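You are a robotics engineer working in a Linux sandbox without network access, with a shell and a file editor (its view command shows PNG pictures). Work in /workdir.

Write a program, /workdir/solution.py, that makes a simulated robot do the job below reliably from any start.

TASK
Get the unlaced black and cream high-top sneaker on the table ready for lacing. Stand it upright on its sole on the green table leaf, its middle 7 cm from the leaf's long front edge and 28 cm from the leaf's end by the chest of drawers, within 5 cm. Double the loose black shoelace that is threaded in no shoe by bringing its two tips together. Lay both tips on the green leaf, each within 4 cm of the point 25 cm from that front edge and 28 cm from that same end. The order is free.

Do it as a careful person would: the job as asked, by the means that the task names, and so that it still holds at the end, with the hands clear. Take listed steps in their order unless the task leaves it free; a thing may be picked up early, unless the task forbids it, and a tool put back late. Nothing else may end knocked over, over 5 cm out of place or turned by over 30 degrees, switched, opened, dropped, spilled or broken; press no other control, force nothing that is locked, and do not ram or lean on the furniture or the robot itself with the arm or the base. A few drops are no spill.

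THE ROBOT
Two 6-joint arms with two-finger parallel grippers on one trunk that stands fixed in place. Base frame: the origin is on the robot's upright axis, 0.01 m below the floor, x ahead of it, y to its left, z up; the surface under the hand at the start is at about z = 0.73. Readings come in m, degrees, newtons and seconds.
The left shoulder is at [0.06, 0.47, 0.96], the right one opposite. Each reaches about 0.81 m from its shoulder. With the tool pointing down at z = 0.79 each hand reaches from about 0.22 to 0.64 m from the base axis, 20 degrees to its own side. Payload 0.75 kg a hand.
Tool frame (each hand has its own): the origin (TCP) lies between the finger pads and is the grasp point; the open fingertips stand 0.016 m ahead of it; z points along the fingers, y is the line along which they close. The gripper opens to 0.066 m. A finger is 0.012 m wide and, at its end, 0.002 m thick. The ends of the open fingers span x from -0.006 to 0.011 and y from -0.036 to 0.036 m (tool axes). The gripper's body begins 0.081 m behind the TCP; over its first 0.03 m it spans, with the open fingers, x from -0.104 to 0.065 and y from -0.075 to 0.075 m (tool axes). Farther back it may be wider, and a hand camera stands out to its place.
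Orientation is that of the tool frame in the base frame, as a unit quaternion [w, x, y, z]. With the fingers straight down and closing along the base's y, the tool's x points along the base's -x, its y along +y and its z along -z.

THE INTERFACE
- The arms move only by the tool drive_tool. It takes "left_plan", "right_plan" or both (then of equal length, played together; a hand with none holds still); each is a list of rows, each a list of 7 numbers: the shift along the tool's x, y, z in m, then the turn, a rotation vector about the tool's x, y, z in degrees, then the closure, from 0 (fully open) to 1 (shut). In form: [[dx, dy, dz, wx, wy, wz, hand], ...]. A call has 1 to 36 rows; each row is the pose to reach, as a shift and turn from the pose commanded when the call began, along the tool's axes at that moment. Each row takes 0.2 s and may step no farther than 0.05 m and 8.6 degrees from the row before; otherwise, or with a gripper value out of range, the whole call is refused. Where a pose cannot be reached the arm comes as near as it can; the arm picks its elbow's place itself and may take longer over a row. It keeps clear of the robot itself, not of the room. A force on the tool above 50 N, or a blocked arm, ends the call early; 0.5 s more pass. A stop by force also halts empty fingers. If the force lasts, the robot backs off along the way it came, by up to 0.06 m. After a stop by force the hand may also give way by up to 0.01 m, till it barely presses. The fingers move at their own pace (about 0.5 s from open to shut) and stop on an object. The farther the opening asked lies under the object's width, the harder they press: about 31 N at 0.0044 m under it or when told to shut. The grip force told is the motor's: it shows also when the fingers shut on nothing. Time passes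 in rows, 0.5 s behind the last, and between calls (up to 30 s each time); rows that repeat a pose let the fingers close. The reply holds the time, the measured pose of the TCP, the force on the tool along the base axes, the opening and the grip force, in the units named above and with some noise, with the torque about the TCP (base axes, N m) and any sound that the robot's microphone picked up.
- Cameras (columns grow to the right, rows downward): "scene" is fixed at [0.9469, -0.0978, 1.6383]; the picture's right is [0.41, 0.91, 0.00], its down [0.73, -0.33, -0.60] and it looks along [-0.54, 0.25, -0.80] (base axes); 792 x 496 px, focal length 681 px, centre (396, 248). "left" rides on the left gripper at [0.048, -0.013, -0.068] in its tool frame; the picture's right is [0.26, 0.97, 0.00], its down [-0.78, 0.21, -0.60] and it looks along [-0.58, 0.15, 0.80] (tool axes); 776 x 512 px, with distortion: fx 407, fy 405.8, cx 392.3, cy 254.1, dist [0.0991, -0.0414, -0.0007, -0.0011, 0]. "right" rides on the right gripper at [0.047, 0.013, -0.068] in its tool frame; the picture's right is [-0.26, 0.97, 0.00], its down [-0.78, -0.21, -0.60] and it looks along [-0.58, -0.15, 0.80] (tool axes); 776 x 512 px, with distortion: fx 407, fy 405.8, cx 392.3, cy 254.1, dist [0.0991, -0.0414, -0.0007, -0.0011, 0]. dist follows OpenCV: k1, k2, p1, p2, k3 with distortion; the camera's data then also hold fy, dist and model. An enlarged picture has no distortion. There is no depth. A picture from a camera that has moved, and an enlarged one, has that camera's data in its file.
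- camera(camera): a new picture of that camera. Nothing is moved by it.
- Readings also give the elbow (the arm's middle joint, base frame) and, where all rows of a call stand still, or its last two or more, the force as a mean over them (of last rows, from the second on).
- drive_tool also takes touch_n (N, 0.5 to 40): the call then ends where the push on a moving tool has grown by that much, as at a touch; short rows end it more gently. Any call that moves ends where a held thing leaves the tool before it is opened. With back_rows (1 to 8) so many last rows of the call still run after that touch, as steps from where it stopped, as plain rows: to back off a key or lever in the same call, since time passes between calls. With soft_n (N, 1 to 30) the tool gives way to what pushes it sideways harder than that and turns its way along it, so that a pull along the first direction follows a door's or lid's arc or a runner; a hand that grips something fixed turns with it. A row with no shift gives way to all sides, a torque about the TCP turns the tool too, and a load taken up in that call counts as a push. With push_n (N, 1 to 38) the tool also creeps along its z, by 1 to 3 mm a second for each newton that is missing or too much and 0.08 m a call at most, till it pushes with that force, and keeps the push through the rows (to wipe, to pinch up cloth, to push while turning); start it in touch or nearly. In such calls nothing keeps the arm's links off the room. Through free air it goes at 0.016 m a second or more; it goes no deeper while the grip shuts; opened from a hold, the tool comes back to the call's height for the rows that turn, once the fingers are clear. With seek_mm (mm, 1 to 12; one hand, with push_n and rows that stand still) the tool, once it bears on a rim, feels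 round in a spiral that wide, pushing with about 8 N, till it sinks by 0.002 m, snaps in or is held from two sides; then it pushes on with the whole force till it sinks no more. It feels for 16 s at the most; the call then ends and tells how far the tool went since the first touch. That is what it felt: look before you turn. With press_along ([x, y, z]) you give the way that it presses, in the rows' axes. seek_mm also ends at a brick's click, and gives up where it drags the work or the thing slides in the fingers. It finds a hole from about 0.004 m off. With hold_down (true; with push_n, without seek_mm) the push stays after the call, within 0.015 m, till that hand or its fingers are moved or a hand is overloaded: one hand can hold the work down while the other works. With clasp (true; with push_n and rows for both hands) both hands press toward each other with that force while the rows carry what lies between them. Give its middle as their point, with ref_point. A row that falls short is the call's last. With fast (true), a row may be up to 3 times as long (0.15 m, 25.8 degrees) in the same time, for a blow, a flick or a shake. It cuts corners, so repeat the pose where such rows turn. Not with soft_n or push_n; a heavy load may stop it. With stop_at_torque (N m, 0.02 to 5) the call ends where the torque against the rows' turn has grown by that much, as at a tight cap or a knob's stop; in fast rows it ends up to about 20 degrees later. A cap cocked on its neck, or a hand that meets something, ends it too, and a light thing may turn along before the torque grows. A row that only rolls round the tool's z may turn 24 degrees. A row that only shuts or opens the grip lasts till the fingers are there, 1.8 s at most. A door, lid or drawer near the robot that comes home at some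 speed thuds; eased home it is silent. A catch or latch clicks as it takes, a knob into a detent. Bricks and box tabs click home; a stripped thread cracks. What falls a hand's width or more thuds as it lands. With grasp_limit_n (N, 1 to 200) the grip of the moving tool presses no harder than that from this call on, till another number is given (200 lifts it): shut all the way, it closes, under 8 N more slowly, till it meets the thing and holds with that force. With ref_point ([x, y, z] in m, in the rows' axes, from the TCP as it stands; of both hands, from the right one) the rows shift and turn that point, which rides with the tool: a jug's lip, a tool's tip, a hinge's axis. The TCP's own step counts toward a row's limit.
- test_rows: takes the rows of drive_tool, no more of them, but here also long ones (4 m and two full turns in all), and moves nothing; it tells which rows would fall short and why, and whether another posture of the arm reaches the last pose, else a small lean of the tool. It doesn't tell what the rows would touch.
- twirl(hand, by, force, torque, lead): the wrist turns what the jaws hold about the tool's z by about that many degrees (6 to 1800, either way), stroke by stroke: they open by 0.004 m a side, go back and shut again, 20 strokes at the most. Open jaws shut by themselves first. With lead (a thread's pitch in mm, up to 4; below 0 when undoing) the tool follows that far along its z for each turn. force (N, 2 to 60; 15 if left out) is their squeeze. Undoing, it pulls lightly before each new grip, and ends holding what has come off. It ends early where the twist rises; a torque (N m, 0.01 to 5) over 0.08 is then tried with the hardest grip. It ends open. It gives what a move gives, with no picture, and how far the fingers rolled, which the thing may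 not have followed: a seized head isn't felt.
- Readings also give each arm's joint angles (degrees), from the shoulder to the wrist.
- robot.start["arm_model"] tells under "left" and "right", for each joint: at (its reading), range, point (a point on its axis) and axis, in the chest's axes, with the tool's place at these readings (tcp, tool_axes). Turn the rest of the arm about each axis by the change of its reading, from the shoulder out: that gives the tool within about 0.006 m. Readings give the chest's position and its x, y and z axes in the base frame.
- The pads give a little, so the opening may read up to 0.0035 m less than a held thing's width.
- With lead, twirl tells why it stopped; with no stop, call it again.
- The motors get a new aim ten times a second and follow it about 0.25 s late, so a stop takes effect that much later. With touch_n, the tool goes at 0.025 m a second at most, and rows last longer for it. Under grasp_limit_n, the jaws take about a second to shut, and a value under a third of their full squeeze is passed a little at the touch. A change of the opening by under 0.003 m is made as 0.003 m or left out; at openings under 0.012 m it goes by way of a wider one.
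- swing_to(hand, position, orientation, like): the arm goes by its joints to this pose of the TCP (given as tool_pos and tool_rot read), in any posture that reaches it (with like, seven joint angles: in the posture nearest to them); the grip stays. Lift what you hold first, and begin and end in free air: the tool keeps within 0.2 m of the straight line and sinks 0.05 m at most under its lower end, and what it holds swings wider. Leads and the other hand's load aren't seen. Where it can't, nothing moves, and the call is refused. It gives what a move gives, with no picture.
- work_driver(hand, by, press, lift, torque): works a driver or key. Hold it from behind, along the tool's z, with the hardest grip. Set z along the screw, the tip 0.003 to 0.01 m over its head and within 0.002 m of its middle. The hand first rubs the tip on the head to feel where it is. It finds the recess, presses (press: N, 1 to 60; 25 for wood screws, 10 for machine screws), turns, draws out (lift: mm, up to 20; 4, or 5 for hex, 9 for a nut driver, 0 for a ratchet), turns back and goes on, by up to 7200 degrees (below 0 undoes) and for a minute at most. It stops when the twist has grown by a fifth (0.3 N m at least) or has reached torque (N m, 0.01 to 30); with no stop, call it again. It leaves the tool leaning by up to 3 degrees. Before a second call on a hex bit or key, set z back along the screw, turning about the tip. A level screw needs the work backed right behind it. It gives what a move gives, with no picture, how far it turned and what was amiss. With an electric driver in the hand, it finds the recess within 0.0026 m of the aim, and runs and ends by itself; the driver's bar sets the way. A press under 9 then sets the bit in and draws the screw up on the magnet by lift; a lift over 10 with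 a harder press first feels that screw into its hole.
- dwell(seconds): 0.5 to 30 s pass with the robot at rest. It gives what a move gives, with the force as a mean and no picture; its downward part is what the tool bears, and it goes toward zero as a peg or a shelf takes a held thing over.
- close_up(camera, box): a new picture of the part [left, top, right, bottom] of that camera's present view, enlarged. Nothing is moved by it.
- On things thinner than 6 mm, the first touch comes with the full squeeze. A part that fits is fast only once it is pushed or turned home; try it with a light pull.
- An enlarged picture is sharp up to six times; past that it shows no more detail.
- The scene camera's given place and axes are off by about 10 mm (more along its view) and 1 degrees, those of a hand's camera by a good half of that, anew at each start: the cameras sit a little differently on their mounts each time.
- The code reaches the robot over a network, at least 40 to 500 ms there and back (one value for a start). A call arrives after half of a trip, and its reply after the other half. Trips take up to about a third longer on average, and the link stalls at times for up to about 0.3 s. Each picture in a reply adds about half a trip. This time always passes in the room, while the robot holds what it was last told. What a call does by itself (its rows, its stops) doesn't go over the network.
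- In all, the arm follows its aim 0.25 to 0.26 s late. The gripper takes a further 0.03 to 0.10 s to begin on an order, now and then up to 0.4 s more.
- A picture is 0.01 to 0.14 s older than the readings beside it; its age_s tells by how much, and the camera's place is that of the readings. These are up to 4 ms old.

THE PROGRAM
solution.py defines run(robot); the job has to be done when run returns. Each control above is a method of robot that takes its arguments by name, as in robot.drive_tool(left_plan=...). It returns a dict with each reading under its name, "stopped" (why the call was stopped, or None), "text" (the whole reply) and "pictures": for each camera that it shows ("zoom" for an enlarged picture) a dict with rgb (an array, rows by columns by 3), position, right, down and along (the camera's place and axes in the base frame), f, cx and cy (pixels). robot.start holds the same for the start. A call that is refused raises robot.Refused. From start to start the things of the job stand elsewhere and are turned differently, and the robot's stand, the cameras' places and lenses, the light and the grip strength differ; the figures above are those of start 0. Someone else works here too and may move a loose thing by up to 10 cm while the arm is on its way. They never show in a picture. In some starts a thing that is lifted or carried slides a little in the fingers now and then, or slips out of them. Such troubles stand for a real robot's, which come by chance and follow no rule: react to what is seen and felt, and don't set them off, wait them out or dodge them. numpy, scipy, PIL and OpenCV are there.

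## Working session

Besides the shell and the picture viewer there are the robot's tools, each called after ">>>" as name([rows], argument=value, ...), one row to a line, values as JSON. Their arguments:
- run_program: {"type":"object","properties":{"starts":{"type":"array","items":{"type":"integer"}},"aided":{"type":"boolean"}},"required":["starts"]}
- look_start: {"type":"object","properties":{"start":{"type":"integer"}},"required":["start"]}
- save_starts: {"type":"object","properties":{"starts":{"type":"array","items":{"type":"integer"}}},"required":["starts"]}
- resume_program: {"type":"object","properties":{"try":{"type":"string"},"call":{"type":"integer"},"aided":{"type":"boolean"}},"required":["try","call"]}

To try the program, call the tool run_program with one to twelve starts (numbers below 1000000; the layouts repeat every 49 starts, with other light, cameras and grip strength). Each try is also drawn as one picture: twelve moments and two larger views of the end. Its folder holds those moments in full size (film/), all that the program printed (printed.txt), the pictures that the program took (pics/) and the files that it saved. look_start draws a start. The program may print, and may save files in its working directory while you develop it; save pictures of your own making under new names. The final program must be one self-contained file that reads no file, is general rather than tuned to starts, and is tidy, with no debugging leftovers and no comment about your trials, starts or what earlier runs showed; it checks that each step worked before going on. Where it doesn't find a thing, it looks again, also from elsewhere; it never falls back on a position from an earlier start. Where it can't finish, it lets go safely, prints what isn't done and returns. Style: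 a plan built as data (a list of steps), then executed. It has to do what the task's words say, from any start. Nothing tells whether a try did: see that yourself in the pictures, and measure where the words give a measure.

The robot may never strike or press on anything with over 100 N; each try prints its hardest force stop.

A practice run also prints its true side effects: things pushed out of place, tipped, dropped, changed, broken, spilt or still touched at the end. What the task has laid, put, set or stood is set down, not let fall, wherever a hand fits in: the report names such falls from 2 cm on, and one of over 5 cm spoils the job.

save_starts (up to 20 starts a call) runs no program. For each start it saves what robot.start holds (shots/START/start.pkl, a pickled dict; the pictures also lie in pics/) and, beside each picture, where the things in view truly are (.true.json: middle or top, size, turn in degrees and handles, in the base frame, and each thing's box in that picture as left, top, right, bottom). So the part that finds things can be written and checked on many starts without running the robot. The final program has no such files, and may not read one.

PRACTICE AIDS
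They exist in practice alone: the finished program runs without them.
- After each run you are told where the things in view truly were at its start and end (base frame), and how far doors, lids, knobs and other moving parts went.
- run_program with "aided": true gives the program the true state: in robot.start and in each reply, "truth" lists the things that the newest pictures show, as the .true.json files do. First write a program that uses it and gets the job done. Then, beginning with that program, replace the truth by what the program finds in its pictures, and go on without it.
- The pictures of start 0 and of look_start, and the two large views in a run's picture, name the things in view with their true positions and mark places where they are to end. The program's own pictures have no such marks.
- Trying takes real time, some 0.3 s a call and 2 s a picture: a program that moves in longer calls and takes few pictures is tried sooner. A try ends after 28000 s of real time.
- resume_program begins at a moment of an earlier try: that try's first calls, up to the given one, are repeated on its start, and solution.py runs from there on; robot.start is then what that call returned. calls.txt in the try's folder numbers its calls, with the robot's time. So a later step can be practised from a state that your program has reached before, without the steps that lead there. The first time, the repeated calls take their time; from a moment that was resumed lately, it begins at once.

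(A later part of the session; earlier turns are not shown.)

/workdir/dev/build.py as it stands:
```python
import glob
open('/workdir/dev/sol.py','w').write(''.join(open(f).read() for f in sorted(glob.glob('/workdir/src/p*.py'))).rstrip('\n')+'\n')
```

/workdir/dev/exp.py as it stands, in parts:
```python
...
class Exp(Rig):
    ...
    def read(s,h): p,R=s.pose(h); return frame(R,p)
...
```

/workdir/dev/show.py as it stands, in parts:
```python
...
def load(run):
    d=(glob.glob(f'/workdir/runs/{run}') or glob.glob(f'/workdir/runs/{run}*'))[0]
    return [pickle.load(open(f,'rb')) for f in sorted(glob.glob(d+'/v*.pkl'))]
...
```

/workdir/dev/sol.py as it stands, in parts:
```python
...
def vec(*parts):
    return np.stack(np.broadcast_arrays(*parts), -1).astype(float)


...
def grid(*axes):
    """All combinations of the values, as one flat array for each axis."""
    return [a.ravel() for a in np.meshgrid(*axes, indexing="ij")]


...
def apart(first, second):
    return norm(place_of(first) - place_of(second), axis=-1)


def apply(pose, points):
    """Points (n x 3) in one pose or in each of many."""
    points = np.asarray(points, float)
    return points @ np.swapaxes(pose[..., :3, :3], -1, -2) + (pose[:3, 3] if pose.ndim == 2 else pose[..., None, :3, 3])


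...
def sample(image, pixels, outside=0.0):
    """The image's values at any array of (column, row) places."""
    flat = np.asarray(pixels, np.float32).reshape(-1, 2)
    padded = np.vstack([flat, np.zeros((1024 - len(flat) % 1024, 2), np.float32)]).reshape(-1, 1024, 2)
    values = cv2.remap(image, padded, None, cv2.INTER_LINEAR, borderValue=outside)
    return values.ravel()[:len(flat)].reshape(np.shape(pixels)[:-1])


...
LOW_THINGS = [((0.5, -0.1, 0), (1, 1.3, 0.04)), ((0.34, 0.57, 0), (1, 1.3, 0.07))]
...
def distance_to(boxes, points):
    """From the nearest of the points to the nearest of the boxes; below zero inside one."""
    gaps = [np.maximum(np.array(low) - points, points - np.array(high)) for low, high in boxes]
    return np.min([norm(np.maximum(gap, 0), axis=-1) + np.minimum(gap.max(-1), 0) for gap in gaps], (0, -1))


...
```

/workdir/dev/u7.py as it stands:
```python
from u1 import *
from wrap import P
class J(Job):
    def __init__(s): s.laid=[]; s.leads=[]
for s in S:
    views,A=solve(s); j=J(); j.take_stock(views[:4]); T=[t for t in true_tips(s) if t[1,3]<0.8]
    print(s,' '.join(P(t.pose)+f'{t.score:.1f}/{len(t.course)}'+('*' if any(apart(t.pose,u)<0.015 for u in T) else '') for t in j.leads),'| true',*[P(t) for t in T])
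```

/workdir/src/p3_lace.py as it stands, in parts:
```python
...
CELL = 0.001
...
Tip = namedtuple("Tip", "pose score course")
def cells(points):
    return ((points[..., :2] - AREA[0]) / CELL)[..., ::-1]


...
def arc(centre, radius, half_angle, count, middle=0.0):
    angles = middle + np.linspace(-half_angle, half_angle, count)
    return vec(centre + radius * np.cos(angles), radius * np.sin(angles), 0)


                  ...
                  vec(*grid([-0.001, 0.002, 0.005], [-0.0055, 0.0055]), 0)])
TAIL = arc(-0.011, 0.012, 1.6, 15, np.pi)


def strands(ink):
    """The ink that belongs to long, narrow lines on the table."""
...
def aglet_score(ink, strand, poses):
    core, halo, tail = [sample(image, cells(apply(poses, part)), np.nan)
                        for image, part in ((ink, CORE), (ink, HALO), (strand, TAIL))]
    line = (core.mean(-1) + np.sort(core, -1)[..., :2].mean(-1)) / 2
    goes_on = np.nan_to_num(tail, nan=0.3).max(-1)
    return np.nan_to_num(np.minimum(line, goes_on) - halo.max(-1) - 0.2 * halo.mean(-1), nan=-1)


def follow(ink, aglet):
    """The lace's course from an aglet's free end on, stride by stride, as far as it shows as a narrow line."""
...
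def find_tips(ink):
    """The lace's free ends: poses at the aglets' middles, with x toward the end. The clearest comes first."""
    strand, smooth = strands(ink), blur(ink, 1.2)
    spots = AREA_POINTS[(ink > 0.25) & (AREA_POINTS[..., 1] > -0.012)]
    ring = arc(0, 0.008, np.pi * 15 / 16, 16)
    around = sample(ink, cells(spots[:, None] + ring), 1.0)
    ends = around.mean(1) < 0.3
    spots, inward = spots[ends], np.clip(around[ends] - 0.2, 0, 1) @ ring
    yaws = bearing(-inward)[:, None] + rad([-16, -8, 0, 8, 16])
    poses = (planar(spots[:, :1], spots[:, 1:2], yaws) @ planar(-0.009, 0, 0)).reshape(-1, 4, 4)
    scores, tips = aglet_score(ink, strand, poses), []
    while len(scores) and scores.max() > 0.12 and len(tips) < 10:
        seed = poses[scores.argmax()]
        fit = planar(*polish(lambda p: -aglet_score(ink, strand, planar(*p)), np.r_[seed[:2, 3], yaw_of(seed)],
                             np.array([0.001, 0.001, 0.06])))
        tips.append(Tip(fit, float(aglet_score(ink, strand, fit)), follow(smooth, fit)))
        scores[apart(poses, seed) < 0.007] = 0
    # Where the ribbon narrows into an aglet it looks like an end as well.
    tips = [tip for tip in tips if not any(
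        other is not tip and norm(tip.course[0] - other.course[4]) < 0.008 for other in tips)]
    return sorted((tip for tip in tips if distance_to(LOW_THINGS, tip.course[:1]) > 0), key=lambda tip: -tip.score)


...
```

```bash
cd /workdir/src; python3 - <<'E'
def sub(f,a,b):
    s=open(f).read(); assert s.count(a)==1,(f,a,s.count(a)); open(f,'w').write(s.replace(a,b))
f='p3_lace.py'
sub(f,'''TAIL = arc(-0.011, 0.012, 1.6, 15, np.pi)
''','''TAIL = arc(-0.011, 0.012, 1.6, 15, np.pi)
ACROSS = vec(*grid(np.linspace(-0.005, 0.007, 7), np.linspace(-0.006, 0.006, 13)), 0)
SEAMS = np.array([0.007, 0.3045])
''')
sub(f,'''        tips.append(Tip(fit, float(aglet_score(ink, strand, fit)), follow(smooth, fit)))
        scores[apart(poses, seed) < 0.007] = 0
    # Where the ribbon narrows into an aglet it looks like an end as well.
    tips = [tip for tip in tips if not any(
        other is not tip and norm(tip.course[0] - other.course[4]) < 0.008 for other in tips)]
    return sorted((tip for tip in tips if distance_to(LOW_THINGS, tip.course[:1]) > 0), key=lambda tip: -tip.score)
''','''        width = np.nansum(sample(ink, cells(apply(fit, ACROSS)), np.nan)) / 7 * CELL
        tips.append(Tip(fit, float(aglet_score(ink, strand, fit) - 400 * max(width - 0.0038, 0)), follow(smooth, fit)))
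        scores[apart(poses, seed) < 0.007] = 0

    def genuine(tip):
        """Not the table's seam, nor a part of the things behind the leaf, nor the ribbon where it narrows into an aglet."""
        return (tip.score > 0.12 and abs(tip.course[:5, :1] - SEAMS).max(0).min() > 0.004
                and distance_to(LOW_THINGS, tip.course[:1]) > 0
                and not any(norm(tip.course[0] - other.course[4]) < 0.008 for other in tips))

    return sorted(filter(genuine, tips), key=lambda tip: -tip.score)
''')
E
cd ../dev; python3 build.py; python3 u7.py
```

```text
0 (275,124,0|131)1.7/28* (287,536,0|71)0.8/50* | true (287,538,1|75) (277,125,1|130)
1 (219,434,0|-175)1.6/12* (200,46,0|160)1.3/44* | true (220,434,1|-175) (202,45,1|160)
3 (179,22,0|146)2.7/14* (211,531,0|141)0.7/50* (230,1,0|7)0.2/7 | true (210,537,1|144) (182,22,1|146)
4 (166,507,0|-64)1.6/13* (187,26,0|-44)1.5/15* | true (165,505,1|-64) (189,24,1|-44)
6 (241,109,0|100)1.5/22* (290,506,0|117)0.7/48* | true (292,496,1|123) (241,107,1|99)
9 (264,523,0|-61)1.6/50* (177,76,0|-46)1.1/34 | true (264,514,2|-60)
17 (238,515,0|-45)2.2/22 (226,161,0|-90)1.5/32* (293,474,0|-94)0.4/26 | true (225,160,1|-94)
20 (179,46,0|79)1.2/6* (200,444,0|109)0.9/8* | true (199,443,2|108) (175,46,2|79)
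28 (302,63,0|5)1.3/32* (251,477,0|-47)1.3/42* | true (252,476,2|-48) (307,64,2|6)
33 (243,522,0|56)1.2/50* (182,33,0|-76)0.9/50* | true (243,523,2|56) (180,33,2|-76)
40 (212,124,0|130)1.0/32* (228,383,0|30)0.9/32* (292,216,0|94)0.2/29 | true (229,382,1|31) (213,123,1|131)
45 (265,33,0|31)1.3/17 (244,593,0|-121)1.1/50 | true
```

>>> run_program(starts=[0,1,11,28], aided=true)

```text
start 0: the program ran to its end; ended at 239 s after 120 calls; force stops 0; side effects: none; picture: runs/014_start0/film.png
truly, at the start (base frame, m): high-top sneaker middle [0.531, 0.126, 0.805], turned -8.0 degrees; table front leaf top [0.327, 0.387, 0.73], turned -86.0 degrees; lace tip middle [0.468, 0.337, 0.731], turned 79.0 degrees; lace tip middle [0.487, -0.075, 0.731], turned 134.0 degrees; left-foot high-top tongue middle [0.534, 0.125, 0.818], turned to -0.6 degrees (shut -14.0, open 5.0); brass wire brush middle [0.611, 0.41, 0.734], turned 12.0 degrees; brass wire brush middle [0.606, 0.428, 0.743], turned 15.0 degrees; steel wire brush middle [0.607, 0.445, 0.734], turned 14.0 degrees; scrubbing brush middle [0.602, 0.471, 0.747], turned 13.0 degrees; shoelace middle [0.682, 0.176, 0.731]; toothbrush middle [0.576, 0.516, 0.768], turned 14.0 degrees; plastic tub middle [0.598, 0.555, 0.752], turned -82.0 degrees
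truly, at the end (base frame, m): high-top sneaker middle [0.273, 0.059, 0.805], turned -89.0 degrees; table front leaf top [0.327, 0.387, 0.73], turned -86.0 degrees; lace tip middle [0.455, 0.093, 0.731], turned 174.0 degrees; lace tip middle [0.454, 0.07, 0.731], turned 98.0 degrees
truly, parts that move: left-foot high-top tongue turns from -14 (shut) to 5 (open) degrees: -0.6 at the start, -1.6 to -0.6 on the way, -1.6 at the end
Done.

start 1: the program ran to its end; ended at 598 s after 271 calls; force stops 7, the hardest at 50 N; side effects: none; picture: runs/014_start1/film.png
truly, at the start (base frame, m): high-top sneaker middle [0.56, -0.091, 0.792], turned 172.0 degrees; table front leaf top [0.407, 0.32, 0.717], turned -93.0 degrees; lace tip middle [0.468, 0.153, 0.718], turned -178.0 degrees; lace tip middle [0.43, -0.234, 0.718], turned 157.0 degrees; left-foot high-top tongue middle [0.556, -0.091, 0.805], turned to -0.6 degrees (shut -14.0, open 5.0); shoelace middle [0.694, 0.045, 0.718]; brass wire brush middle [0.691, 0.308, 0.721], turned 5.0 degrees; brass wire brush middle [0.689, 0.326, 0.73], turned 8.0 degrees; steel wire brush middle [0.692, 0.342, 0.721], turned 7.0 degrees; scrubbing brush middle [0.69, 0.369, 0.734], turned 6.0 degrees
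truly, at the end (base frame, m): high-top sneaker middle [0.553, -0.077, 0.793], turned 127.0 degrees; table front leaf top [0.407, 0.32, 0.717], turned -93.0 degrees; lace tip middle [0.468, 0.153, 0.718], turned -178.0 degrees; lace tip middle [0.429, -0.233, 0.718], turned 145.0 degrees
truly, parts that move: left-foot high-top tongue turns from -14 (shut) to 5 (open) degrees: -0.6 at the start, -3.2 to -0.6 on the way, -3 at the end
stand the sneaker at its place: the right hand was stopped: stopped in row 4 (right hand): the force on the tool passed its limit at 50 N (the readings are from after the stop); the commanded pose is now the measured one
stand the sneaker at its place: the right hand was stopped: stopped in row 3 (right hand): the force on the tool passed its limit at 50 N (the readings are from after the stop); the commanded pose is now the measured one
stand the sneaker at its place: the right hand was stopped: stopped in row 2 (right hand): the force on the tool passed its limit at 50 N (the readings are from after the stop); the commanded pose is now the measured one
stand the sneaker at its place: the right hand was stopped: stopped in row 2 (right hand): the force on the tool passed its limit at 50 N (the readings are from after the stop); the commanded pose is now the measured one
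stand the sneaker at its place: a finger did not get into the sneaker
stand the sneaker at its place: the right hand was stopped: stopped in row 2 (right hand): the force on the tool passed its limit at 50 N (the readings are from after the stop); the commanded pose is now the measured one
stand the sneaker at its place: the right hand was stopped: stopped in row 2 (right hand): the force on the tool passed its limit at 50 N (the readings are from after the stop); the commanded pose is now the measured one
stand the sneaker at its place: the right hand was stopped: stopped in row 3 (right hand): the force on the tool passed its limit at 50 N (the readings are from after the stop); the commanded pose is now the measured one
Not done: stand the sneaker at its place; lay one lace tip at its place; lay the other tip beside it; see that everything is still in place; take the hands clear

start 11: the program ran to its end; ended at 36 s after 16 calls; force stops 0; side effects: none; picture: runs/014_start11/film.png
truly, at the start (base frame, m): high-top sneaker middle [0.555, -0.014, 0.797], turned -172.0 degrees; table front leaf top [0.349, 0.353, 0.722], turned -86.0 degrees; lace tip middle [0.485, 0.228, 0.723], turned 128.0 degrees; lace tip middle [0.521, -0.118, 0.723], turned 173.0 degrees; left-foot high-top tongue middle [0.552, -0.014, 0.81], turned to -0.6 degrees (shut -14.0, open 5.0); brass wire brush middle [0.627, 0.391, 0.735], turned 14.0 degrees; brass wire brush middle [0.632, 0.373, 0.726], turned 12.0 degrees; tin lid middle [0.775, 0.001, 0.727], turned -86.0 degrees; shoelace middle [0.705, 0.134, 0.723]; scrubbing brush middle [0.624, 0.434, 0.739], turned 13.0 degrees; steel wire brush middle [0.629, 0.408, 0.726], turned 13.0 degrees
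truly, at the end (base frame, m): high-top sneaker middle [0.555, -0.014, 0.797], turned -172.0 degrees; table front leaf top [0.349, 0.353, 0.722], turned -86.0 degrees; lace tip middle [0.485, 0.228, 0.723], turned 128.0 degrees; lace tip middle [0.521, -0.118, 0.723], turned 173.0 degrees
truly, parts that move: left-foot high-top tongue turns from -14 (shut) to 5 (open) degrees: -0.6 at the start, -0.6 to -0.6 on the way, -0.6 at the end
stand the sneaker at its place: the sneaker is out of reach
stand the sneaker at its place: the sneaker is out of reach
stand the sneaker at its place: the sneaker is out of reach
stand the sneaker at its place: the sneaker is out of reach
stand the sneaker at its place: the sneaker is out of reach
stand the sneaker at its place: the sneaker is out of reach
stand the sneaker at its place: the sneaker is out of reach
stand the sneaker at its place: the sneaker is out of reach
Not done: stand the sneaker at its place; lay one lace tip at its place; lay the other tip beside it; see that everything is still in place; take the hands clear

start 28: the program ran to its end; ended at 749 s after 352 calls; force stops 5, the hardest at 50 N; side effects: none; picture: runs/014_start28/film.png
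truly, at the start (base frame, m): high-top sneaker middle [0.561, -0.023, 0.796], turned 108.0 degrees; table front leaf top [0.294, 0.339, 0.72], turned -85.0 degrees; lace tip middle [0.406, 0.227, 0.722], turned -43.0 degrees; lace tip middle [0.497, -0.179, 0.722], turned 11.0 degrees; left-foot high-top tongue middle [0.559, -0.019, 0.809], turned to -0.6 degrees (shut -14.0, open 5.0); shoelace middle [0.63, 0.147, 0.729]; tin lid middle [0.729, -0.002, 0.726], turned -85.0 degrees; tin lid middle [0.766, -0.136, 0.735], turned -105.0 degrees; shoe wax tin middle [0.766, -0.136, 0.729], turned -105.0 degrees
truly, at the end (base frame, m): high-top sneaker middle [0.243, 0.02, 0.796], turned 99.0 degrees; table front leaf top [0.294, 0.339, 0.72], turned -85.0 degrees; lace tip middle [0.411, 0.052, 0.722], turned -55.0 degrees; lace tip middle [0.421, 0.024, 0.722], turned -140.0 degrees
truly, parts that move: left-foot high-top tongue turns from -14 (shut) to 5 (open) degrees: -0.6 at the start, -3.8 to -0.6 on the way, -3.4 at the end
stand the sneaker at its place: the right hand was stopped: stopped in row 3 (right hand): the force on the tool passed its limit at 50 N (the readings are from after the stop); the commanded pose is now the measured one
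stand the sneaker at its place: a finger did not get into the sneaker
stand the sneaker at its place: a finger did not get into the sneaker
stand the sneaker at its place: the right hand was stopped: stopped in row 2 (right hand): the force on the tool passed its limit at 50 N (the readings are from after the stop); the commanded pose is now the measured one
stand the sneaker at its place: the right hand was stopped: stopped in row 2 (right hand): the force on the tool passed its limit at 50 N (the readings are from after the stop); the commanded pose is now the measured one
stand the sneaker at its place: the right hand was stopped: stopped in row 2 (right hand): the force on the tool passed its limit at 50 N (the readings are from after the stop); the commanded pose is now the measured one
stand the sneaker at its place: the right hand was stopped: stopped in row 3 (right hand): the force on the tool passed its limit at 50 N (the readings are from after the stop); the commanded pose is now the measured one
Done.
```

```bash
cd /workdir; head -24 runs/014_start1/diag.txt | cut -c1-200; echo; cut -c1-200 runs/014_start28/diag.txt | grep -v PRINT | head -40; cat > dev/c1.py <<'E'
import sys,pickle,numpy as np
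from wrap import *
np.set_printoptions(precision=1,suppress=True,linewidth=220)
log=pickle.load(open(f'/workdir/runs/{sys.argv[1]}/log.pkl','rb')); a,b=int(sys.argv[2]),int(sys.argv[3])
for i in range(a,min(b+1,len(log))):
    name,kw,r=log[i]
    if name!='drive_tool': print(i,name,kw); continue
    h=[k for k in kw if k.endswith('_plan')][0][:-5]; rows=np.array(kw[h+'_plan']); w,x,y,z=r[h+'_tool_rot']; Rm=Rotation.from_quat([x,y,z,w]).as_matrix()
    p=np.array(r[h+'_tool_pos']); prev=[q for n,k,q in log[:i] if h+'_tool_pos' in q][-1]; w,x,y,z=prev[h+'_tool_rot']; R0=Rotation.from_quat([x,y,z,w]).as_matrix()
    print(i,h[0],len(rows),'cmd',R0@rows[-1,:3]*1000,'got',(p-prev[h+'_tool_pos'])*1000,'F',np.array(r[h+'_force']).round(),'j',np.array(r[h+'_joint angles'])[[1,3,5]],f"c{rows[-1,6]:.2f} o{r[h+'_opening']*1000:.1f}",'STOP' if r['stopped'] else '')
E
cd dev; python3 c1.py 014_start1 15 32
```

```text
[14 29s p4]   find_shoe (325,192,0|174) fit 0.41 seen 0.0587 true (324,195,75|175)t0
[14 29s p4] stock shoe (325,192,0|174) true (324,195,75|175)t0 leads (220,434,0|-179)1.4 (199,46,0|159)0.9 true (220,434,1|-175)t2 (202,45,1|160)t3
[14 29s p4] plan_shoe right 5.5 (424,153,121|4) 30 -> (46,177,121|-80) 30
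[18 47s p5]   find_shoe (323,200,0|177) fit 0.54 seen 0.0141 true (324,195,75|175)t0
[20 50s p6]   find_shoe (323,199,0|178) fit 0.59 seen 0.0100 true (324,195,75|175)t0
[25 58s p6] grip right 0 -> 0.0191 32.9 (427,166,122|9) [-30. -20.   2.]
[29 64s p6] send SETBACK the right hand was stopped: stopped in row 4 (right hand): the force on the tool passed its limit at 50 N (the readings are from after the stop); the commanded pose is now the
[29 64s p6] carry SETBACK the right hand was stopped: stopped in row 4 (right hand): the force on the tool passed its limit at 50 N (the readings are from after the stop); the commanded pose is now th
[29 64s p6] PRINT stand the sneaker at its place: the right hand was stopped: stopped in row 4 (right hand): the force on the tool passed its limit at 50 N (the readings are from after the stop); the 
[32 68s p6] touch (342,147,121|-13) aim (336,148,120|-14) [-4. -5.  6.]
[47 101s p10]   find_shoe (274,225,0|149) fit 0.40 seen 0.0632 true (273,226,75|150)t0
[47 101s p10] stock shoe (274,225,0|149) true (273,226,75|150)t0 leads (219,433,0|-177)1.5 (200,46,0|156)1.3 true (220,434,1|-175)t1 (203,47,1|158)t3
[47 101s p10] plan_shoe right 2.1 (354,145,119|-6) 19 -> (46,171,119|-65) 19
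[52 122s p11]   find_shoe (271,231,0|149) fit 0.64 seen 0.0100 true (273,226,75|150)t0
[54 124s p12]   find_shoe (270,229,0|150) fit 0.68 seen 0.0073 true (273,226,75|150)t0
[59 133s p12] grip right 0 -> 0.0131 33.0 (348,150,115|-4) [-5. -3.  3.]
[63 138s p12] send SETBACK the right hand was stopped: stopped in row 3 (right hand): the force on the tool passed its limit at 50 N (the readings are from after the stop); the commanded pose is now t
[63 138s p12] carry SETBACK the right hand was stopped: stopped in row 3 (right hand): the force on the tool passed its limit at 50 N (the readings are from after the stop); the commanded pose is now 
[63 138s p12] PRINT stand the sneaker at its place: the right hand was stopped: stopped in row 3 (right hand): the force on the tool passed its limit at 50 N (the readings are from after the stop); th
[66 141s p12] touch (343,143,119|-6) aim (339,144,116|-6) [20. 13. 13.]
[81 175s p16]   find_shoe (280,220,0|142) fit 0.40 seen 0.0622 true (279,222,75|141)t0
[81 175s p16] stock shoe (280,220,0|142) true (279,222,75|141)t0 leads (220,434,0|-175)1.4 (199,46,0|158)1.3 true (220,434,1|-175)t1 (203,47,1|158)t3
[81 175s p16] plan_shoe right 1.9 (358,130,119|0) 19 -> (52,162,119|-51) 19
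[86 196s p17]   find_shoe (281,221,0|143) fit 0.62 seen 0.0089 true (279,222,75|141)t0

[14 28s p4]   find_shoe (386,211,0|104) fit 0.44 seen 0.0624 true (384,214,76|103)t0
[14 28s p4] stock shoe (386,211,0|104) true (384,214,76|103)t0 leads (251,476,0|-50)1.3 (301,63,0|5)1.2 true (252,476,2|-48)t4 (307,64,2|6)t3
[14 28s p4] plan_shoe right 2.6 (412,87,119|-4) 19 -> (77,153,119|-18) 19
[18 46s p5]   find_shoe (378,215,0|106) fit 0.66 seen 0.0089 true (384,214,76|103)t0
[22 50s p6]   find_shoe (378,215,0|106) fit 0.71 seen 0.0053 true (384,214,76|103)t0
[27 63s p6] grip right 0 -> 0.0318 21.2 (412,94,120|-2) [-26. -17.   2.]
[30 68s p6] send SETBACK the right hand was stopped: stopped in row 3 (right hand): the force on the tool passed its limit at 50 N (the readings are from after the stop); the commanded pose is now the
[30 68s p6] carry SETBACK the right hand was stopped: stopped in row 3 (right hand): the force on the tool passed its limit at 50 N (the readings are from after the stop); the commanded pose is now th
[32 70s p6] touch (401,91,137|-3) aim (399,90,127|-3) [ 8.  8. 18.]
[47 102s p10]   find_shoe (397,205,0|86) fit 0.43 seen 0.0609 true (395,209,76|85)t0
[47 102s p10] stock shoe (397,205,0|86) true (395,209,76|85)t0 leads (304,79,0|-29)2.1 (250,477,0|-48)1.2 true (252,476,2|-48)t4 (308,79,2|-27)t3
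[47 102s p10] plan_shoe right 1.7 (391,78,119|-3) 13 -> (80,153,119|1) 13
[52 124s p11]   find_shoe (395,213,0|85) fit 0.59 seen 0.0103 true (395,209,76|85)t0
[55 127s p12]   find_shoe (393,209,0|84) fit 0.67 seen 0.0068 true (395,209,76|85)t0
[74 166s p16]   find_shoe (397,203,0|84) fit 0.43 seen 0.0606 true (396,207,76|84)t0
[74 166s p16] stock shoe (397,203,0|84) true (396,207,76|84)t0 leads (303,79,0|-26)2.0 (250,478,0|-45)1.3 true (252,476,2|-48)t4 (308,79,2|-27)t3
[74 166s p16] plan_shoe right 1.3 (387,76,119|-5) 13 -> (80,153,119|1) 13
[79 187s p17]   find_shoe (396,208,0|84) fit 0.57 seen 0.0105 true (396,207,76|84)t0
[82 191s p18]   find_shoe (397,206,0|80) fit 0.69 seen 0.0067 true (396,207,76|84)t0
[101 230s p22]   find_shoe (397,202,0|83) fit 0.43 seen 0.0603 true (395,206,76|83)t0
[101 230s p22] stock shoe (397,202,0|83) true (395,206,76|83)t0 leads (302,80,0|-27)1.6 (251,476,0|-47)1.4 true (252,476,2|-48)t4 (308,79,2|-27)t3
[101 230s p22] plan_shoe right 1.1 (385,76,119|-5) 13 -> (80,153,119|1) 13
[106 251s p23]   find_shoe (395,207,0|82) fit 0.57 seen 0.0105 true (395,206,76|83)t0
[110 255s p24]   find_shoe (396,203,0|81) fit 0.68 seen 0.0065 true (395,206,76|83)t0
[115 264s p24] grip right 0 -> 0.023 21.1 (380,79,127|-8) [10. 11.  8.]
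[119 269s p24] send SETBACK the right hand was stopped: stopped in row 2 (right hand): the force on the tool passed its limit at 50 N (the readings are from after the stop); the commanded pose is now 
[119 269s p24] carry SETBACK the right hand was stopped: stopped in row 2 (right hand): the force on the tool passed its limit at 50 N (the readings are from after the stop); the commanded pose is now
[123 273s p24] touch (378,78,132|-7) aim (375,77,135|-7) [-4. -2.  8.]
[138 307s p28]   find_shoe (407,193,0|74) fit 0.42 seen 0.0593 true (405,198,76|73)t0
[138 307s p28] stock shoe (407,193,0|74) true (405,198,76|73)t0 leads (306,93,0|-30)2.2 (251,477,0|-47)1.3 true (252,476,2|-48)t4 (311,93,2|-28)t3
[138 307s p28] plan_shoe right 0.9 (373,71,119|-15) 13 -> (80,153,119|1) 13
[143 328s p29]   find_shoe (404,198,0|72) fit 0.57 seen 0.0105 true (405,198,76|73)t0
[145 330s p30]   find_shoe (405,197,0|74) fit 0.70 seen 0.0064 true (405,198,76|73)t0
[150 339s p30] grip right 0 -> 0.0247 20.6 (373,74,122|-16) [-20. -15.   4.]
[154 344s p30] send SETBACK the right hand was stopped: stopped in row 2 (right hand): the force on the tool passed its limit at 50 N (the readings are from after the stop); the commanded pose is now 
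[154 344s p30] carry SETBACK the right hand was stopped: stopped in row 2 (right hand): the force on the tool passed its limit at 50 N (the readings are from after the stop); the commanded pose is now
[158 348s p30] touch (371,73,126|-15) aim (368,74,131|-15) [17. 12. 14.]
[173 381s p34]   find_shoe (415,185,0|63) fit 0.41 seen 0.0571 true (413,190,76|63)t0
[173 381s p34] stock shoe (415,185,0|63) true (413,190,76|63)t0 leads (252,476,0|-47)1.3 (297,119,0|-95)0.6 true (252,476,2|-48)t4 (312,102,2|-33)t2
[173 381s p34] plan_shoe right 0.7 (366,68,119|-7) 8 -> (87,154,119|20) 8
15 r 20 cmd [ 68.7 -12.5 -73. ] got [ 70.7 -11.9 -71.9] F [-16. -13.  -9.] j [15.7 71.8 49.8] c0.00 o66.1 
16 r 20 cmd [ 63.  -30.9 -84.9] got [ 63.  -29.4 -84.7] F [-21. -16.  -8.] j [28.9 63.7 55. ] c0.00 o66.1 
17 r 16 cmd [ 33.5 -29.6 -58.2] got [ 34.1 -28.5 -58.2] F [-18. -14.  -4.] j [37.5 58.5 58. ] c0.00 o66.1 
18 camera {'camera': 'right'}
19 r 6 cmd [ 42.   12.9 -69.5] got [ 41.9  10.9 -70.2] F [-26. -18.  -1.] j [51.5 45.8 56.5] c0.00 o66.1 
20 camera {'camera': 'right'}
21 r 3 cmd [0. 0. 0.] got [ 0.5  0.1 -0.5] F [-27. -17.  -1.] j [51.8 45.4 56.5] c0.24 o50.0 
22 r 1 cmd [ 2.5  3.2 -3.1] got [ 2.5  2.4 -2.9] F [-28. -18.  -1.] j [52.7 44.2 56.5] c0.24 o50.0 
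23 r 4 cmd [ 13.2   3.6 -23.5] got [ 13.3   4.5 -23. ] F [-31. -18.   0.] j [58.5 37.3 57.2] c0.24 o50.0 
24 r 5 cmd [ 13.6   2.2 -24.8] got [ 14.5   2.7 -24.1] F [-32. -20.   1.] j [66.3 26.7 59.6] c0.24 o50.0 
25 r 3 cmd [0. 0. 0.] got [ 1.7 -2.2  0.1] F [-30. -20.   2.] j [67.  25.1 60.7] c1.00 o19.1 
26 r 5 cmd [-0.1  0.3 35. ] got [-1.1 -0.1 26.4] F [-9. -6. -1.] j [70.1 13.7 69.6] c1.00 o18.9 
27 r 2 cmd [1.  0.4 8.6] got [1.  0.7 7.7] F [-4. -3. -1.] j [70.  12.5 70.2] c1.00 o18.9 
28 r 6 cmd [-68.5 -10.9   0.2] got [-73.1 -12.8 -26.8] F [26. 22. -7.] j [50.3 56.1 56.8] c1.00 o14.9 
29 r 6 cmd [-60.    6.7  27.3] got [-18.9  -2.7   1.3] F [-22. -17.  -2.] j [48.3 59.9 58.8] c1.00 o14.6 STOP
30 r 2 cmd [  0.   -0.1 -10. ] got [ 3.4 -0.9 -4.6] F [-16. -14.   2.] j [48.8 59.8 57.8] c1.00 o14.4 
31 r 1 cmd [-0. -0. -5.] got [ 1.9 -0.7 -2.7] F [-10. -10.   4.] j [49.1 59.8 57.3] c1.00 o14.4 
32 r 1 cmd [-0. -0. -5.] got [ 1.3  0.1 -1.7] F [-4. -5.  6.] j [49.4 59.8 56.8] c1.00 o14.4 
```

```bash
cd /workdir/dev; python3 c1.py 014_start28 22 33; python3 c1.py 014_start28 55 62;  python3 c1.py 014_start28 112 122; python3 c1.py 014_start1 57 65; python3 c1.py 014_start0 26 40
```

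```text
22 camera {'camera': 'right'}
23 r 3 cmd [0. 0. 0.] got [ 0.  -0.3  0. ] F [-16. -13.  -2.] j [53.  38.4 76.3] c0.24 o50.0 
24 r 1 cmd [ 1.5 -0.1 -4.8] got [ 1.   0.8 -5.6] F [8. 7. 5.] j [53.  39.3 74.8] c0.24 o50.0 
25 r 4 cmd [  9.1  -2.8 -24.7] got [  7.4  -3.9 -22.2] F [-14.  -9.   2.] j [55.1 39.6 72.4] c0.24 o50.0 
26 r 5 cmd [ 10.5  -0.9 -29. ] got [ 13.3  -0.6 -28.1] F [-24. -16.   2.] j [60.  35.6 71.1] c0.24 o50.0 
27 r 3 cmd [0. 0. 0.] got [ 0.4  1.4 -0.2] F [-26. -17.   2.] j [60.5 34.6 71.6] c1.00 o31.8 
28 r 6 cmd [-0.1  0.1 35. ] got [-3.  -3.  18.4] F [-16. -11.  -5.] j [60.4 31.2 76.5] c1.00 o25.1 
29 r 3 cmd [ 2.9  3.1 16.6] got [ 2.2  1.8 12.9] F [ 3.  2. -3.] j [60.3 28.9 77.9] c1.00 o25.0 
30 r 5 cmd [-55.3  -0.4   2.6] got [-12.4  -3.1 -14.6] F [-8. -4.  6.] j [57.7 36.5 74.9] c1.00 o25.0 STOP
31 r 2 cmd [  0.  -0. -10.] got [ 1.7  1.1 -0.1] F [-14.  -8.  10.] j [57.8 36.4 74.4] c1.00 o21.7 
32 r 1 cmd [ 0. -0. -5.] got [ 0.6  0.  -0.1] F [ 8.  8. 18.] j [57.7 36.6 74.1] c1.00 o21.8 
33 r 3 cmd [0. 0. 0.] got [ 2.6 -3.4 -7.4] F [-5. -4.  8.] j [58.4 36.7 73.6] c0.24 o49.6 
55 camera {'camera': 'right'}
56 r 3 cmd [0. 0. 0.] got [0.7 0.  0.4] F [-26. -20.  -3.] j [53.2 36.7 82.1] c0.24 o49.7 
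57 r 1 cmd [-4.5 -6.4 -4.9] got [ -5.3  -5.5 -22.7] F [27. 20.  2.] j [52.8 41.7 79.2] c0.24 o49.9 
58 r 2 cmd [ 0.8 -0.9 17.8] got [-0.8 -3.   6.6] F [ 2.  1. -8.] j [52.1 41.7 80.2] c0.24 o49.7 
59 r 3 cmd [  7.4  -0.3 -15.1] got [ 8.7  1.6 -3. ] F [22. 16.  0.] j [51.8 43.  76.5] c0.24 o49.7 
60 r 6 cmd [  4.6  -4.4 -39.3] got [  7.4  -2.8 -19.1] F [-1. -0.  5.] j [52.9 44.7 72.6] c0.24 o49.7 
61 r 7 cmd [-18.8  -1.4  86.5] got [-17.3  -4.6  57. ] F [ 1. -1. -8.] j [49.4 40.3 83.6] c0.24 o49.7 
62 r 3 cmd [-9.7 -2.9 27.5] got [-8.6 -1.4 31.7] F [27. 19.  2.] j [45.7 41.3 85.5] c0.24 o49.7 
112 r 1 cmd [-0.7 -3.2 -0.3] got [-0.5 -2.  -2.4] F [16. 12.  2.] j [51.1 42.1 80.4] c0.24 o49.7 
113 r 4 cmd [  5.4  -3.9 -24.2] got [  4.7  -4.5 -20.4] F [12. 10.  3.] j [51.1 46.  75.5] c0.24 o49.7 
114 r 5 cmd [  6.5  -2.2 -31. ] got [  7.8  -0.8 -22. ] F [-4. -2.  4.] j [53.3 46.1 72.5] c0.24 o49.7 
115 r 3 cmd [0. 0. 0.] got [ 0.1  1.  -0.5] F [10. 11.  8.] j [53.6 45.7 72.7] c1.00 o23.0 
116 r 6 cmd [-0.1  0.1 35. ] got [-4.4 -4.2 11.9] F [-16. -11.  -9.] j [53.5 43.3 77.3] c1.00 o21.8 
117 r 4 cmd [ 4.3  4.3 23.1] got [ 3.7  2.1 13.1] F [ -8.  -6. -11.] j [53.5 41.  78.7] c1.00 o21.8 
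118 r 2 cmd [ 0.6  2.2 10. ] got [1.5 1.8 0.4] F [37. 24. -7.] j [53.5 40.9 78.1] c1.00 o21.7 
119 r 4 cmd [-48.2   4.8   1. ] got [-5.6 -2.1 -7.6] F [-26. -17.  -5.] j [53.1 43.  77.6] c1.00 o20.5 STOP
120 r 2 cmd [  0.  -0. -10.] got [ 1.8  0.7 -6.2] F [3. 2. 2.] j [53.8 42.8 76.9] c1.00 o20.4 
121 r 1 cmd [-0. -0. -5.] got [-0.3 -0.5 -5. ] F [3. 2. 2.] j [53.9 43.7 76. ] c1.00 o20.4 
122 r 1 cmd [-0.  0. -5.] got [ 0.9  0.2 -2.4] F [-1. -1.  3.] j [54.  43.8 75.5] c1.00 o20.4 
57 r 4 cmd [  6.3  -4.3 -25.2] got [  7.8  -3.4 -19.1] F [6. 5. 6.] j [58.5 32.6 80.8] c0.24 o50.0 
58 r 5 cmd [  6.7  -4.5 -32.6] got [  4.   -5.2 -37.1] F [-29. -22.  -0.] j [62.1 32.6 78.7] c0.24 o50.0 
59 r 3 cmd [0. 0. 0.] got [ 0.3  0.  -0.2] F [-5. -3.  3.] j [62.4 32.1 79. ] c1.00 o13.1 
60 r 5 cmd [-0.1  0.2 35. ] got [-2.1 -2.9 20.4] F [-27. -21.  -7.] j [62.7 27.4 84.5] c1.00 o12.8 
61 r 3 cmd [ 2.   3.1 14.6] got [1.2 1.9 4. ] F [-16. -14.  -9.] j [62.8 26.5 84.7] c1.00 o12.6 
62 r 2 cmd [ 0.8  1.2 10.6] got [0.4 0.2 6.6] F [-12. -10. -11.] j [62.8 25.2 85.8] c1.00 o12.4 
63 r 4 cmd [-46.5   0.4   9. ] got [ -9.3  -4.7 -19.4] F [-31. -24.  -7.] j [61.3 32.1 82.9] c1.00 o12.2 STOP
64 r 2 cmd [  0.  -0. -10.] got [ 2.7  0.  -3.8] F [19. 13.  9.] j [61.5 32.1 82. ] c1.00 o12.2 
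65 r 1 cmd [-0.  0. -5.] got [ 1.4 -0.6 -2.1] F [27. 19. 13.] j [61.3 33.  81. ] c1.00 o12.4 
26 l 3 cmd [0. 0. 0.] got [-0.4  0.2 -1.7] F [ 3. -1. 10.] j [34.2 80.2 68. ] c1.00 o20.5 
27 l 6 cmd [-0.4 -0.1 35.1] got [-8.8  3.7  8. ] F [ -6.   6. -11.] j [34.1 78.8 72.8] c1.00 o19.1 
28 l 5 cmd [ 8.4 -3.8 27.1] got [ 5.5 -3.6 19.7] F [  0.  -1. -14.] j [32.3 77.8 73.3] c1.00 o19.1 
29 l 5 cmd [-22.4  24.    5.8] got [-17.   22.8  11. ] F [ 18. -16.  -6.] j [26.  86.2 70.7] c1.00 o19.1 
30 l 4 cmd [-31.2   9.3  -5.4] got [-30.4   9.2  -3.3] F [ 16. -14.  -8.] j [21.8 93.8 67.9] c1.00 o19.1 
31 l 4 cmd [-25.4   7.6  -2.3] got [-26.    8.1  -2.6] F [ 14. -15.  -8.] j [18.4 99.8 65.8] c1.00 o19.1 
32 l 4 cmd [-23.1   6.2   0.1] got [-21.5   6.4   0.5] F [ 13. -14.  -8.] j [ 15.2 104.6  64. ] c1.00 o19.1 
33 l 4 cmd [-24.5   5.4  -0.6] got [-24.7   5.9   0.9] F [ 12. -14.  -8.] j [ 11.4 110.1  61.5] c1.00 o19.1 
34 l 4 cmd [-22.1   4.1  -1.6] got [-21.7   4.5  -1.6] F [ 11. -14.  -7.] j [  9.1 113.7  60.6] c1.00 o19.1 
35 l 1 cmd [-0.3 -0.4 -7. ] got [ 0.  -1.7 -2.2] F [  8. -10.  -4.] j [  9.1 114.2  59.3] c1.00 o19.1 
36 l 1 cmd [-0.3  1.3 -4.8] got [-1.1  0.1 -1.2] F [ 4. -8. -2.] j [  9.1 114.4  59. ] c1.00 o19.1 
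37 l 4 cmd [  1.1   1.3 -23.7] got [  1.9  -0.4 -18.1] F [ 2. -2.  4.] j [ 11.4 115.4  56. ] c1.00 o19.1 
38 l 1 cmd [ 0.  0. -5.] got [ 0.3 -0.3 -5.3] F [ 1. -2.  3.] j [ 12.1 115.6  55.1] c1.00 o19.1 
39 l 1 cmd [ 0.  0. -5.] got [-0.5  0.3 -4.5] F [ 2. -3.  3.] j [ 12.5 116.   54.2] c1.00 o19.1 
40 l 1 cmd [ 0. -0. -5.] got [ 0.1 -0.3 -1.1] F [-0. -3. 14.] j [ 12.8 116.   54. ] c1.00 o19.1 
```

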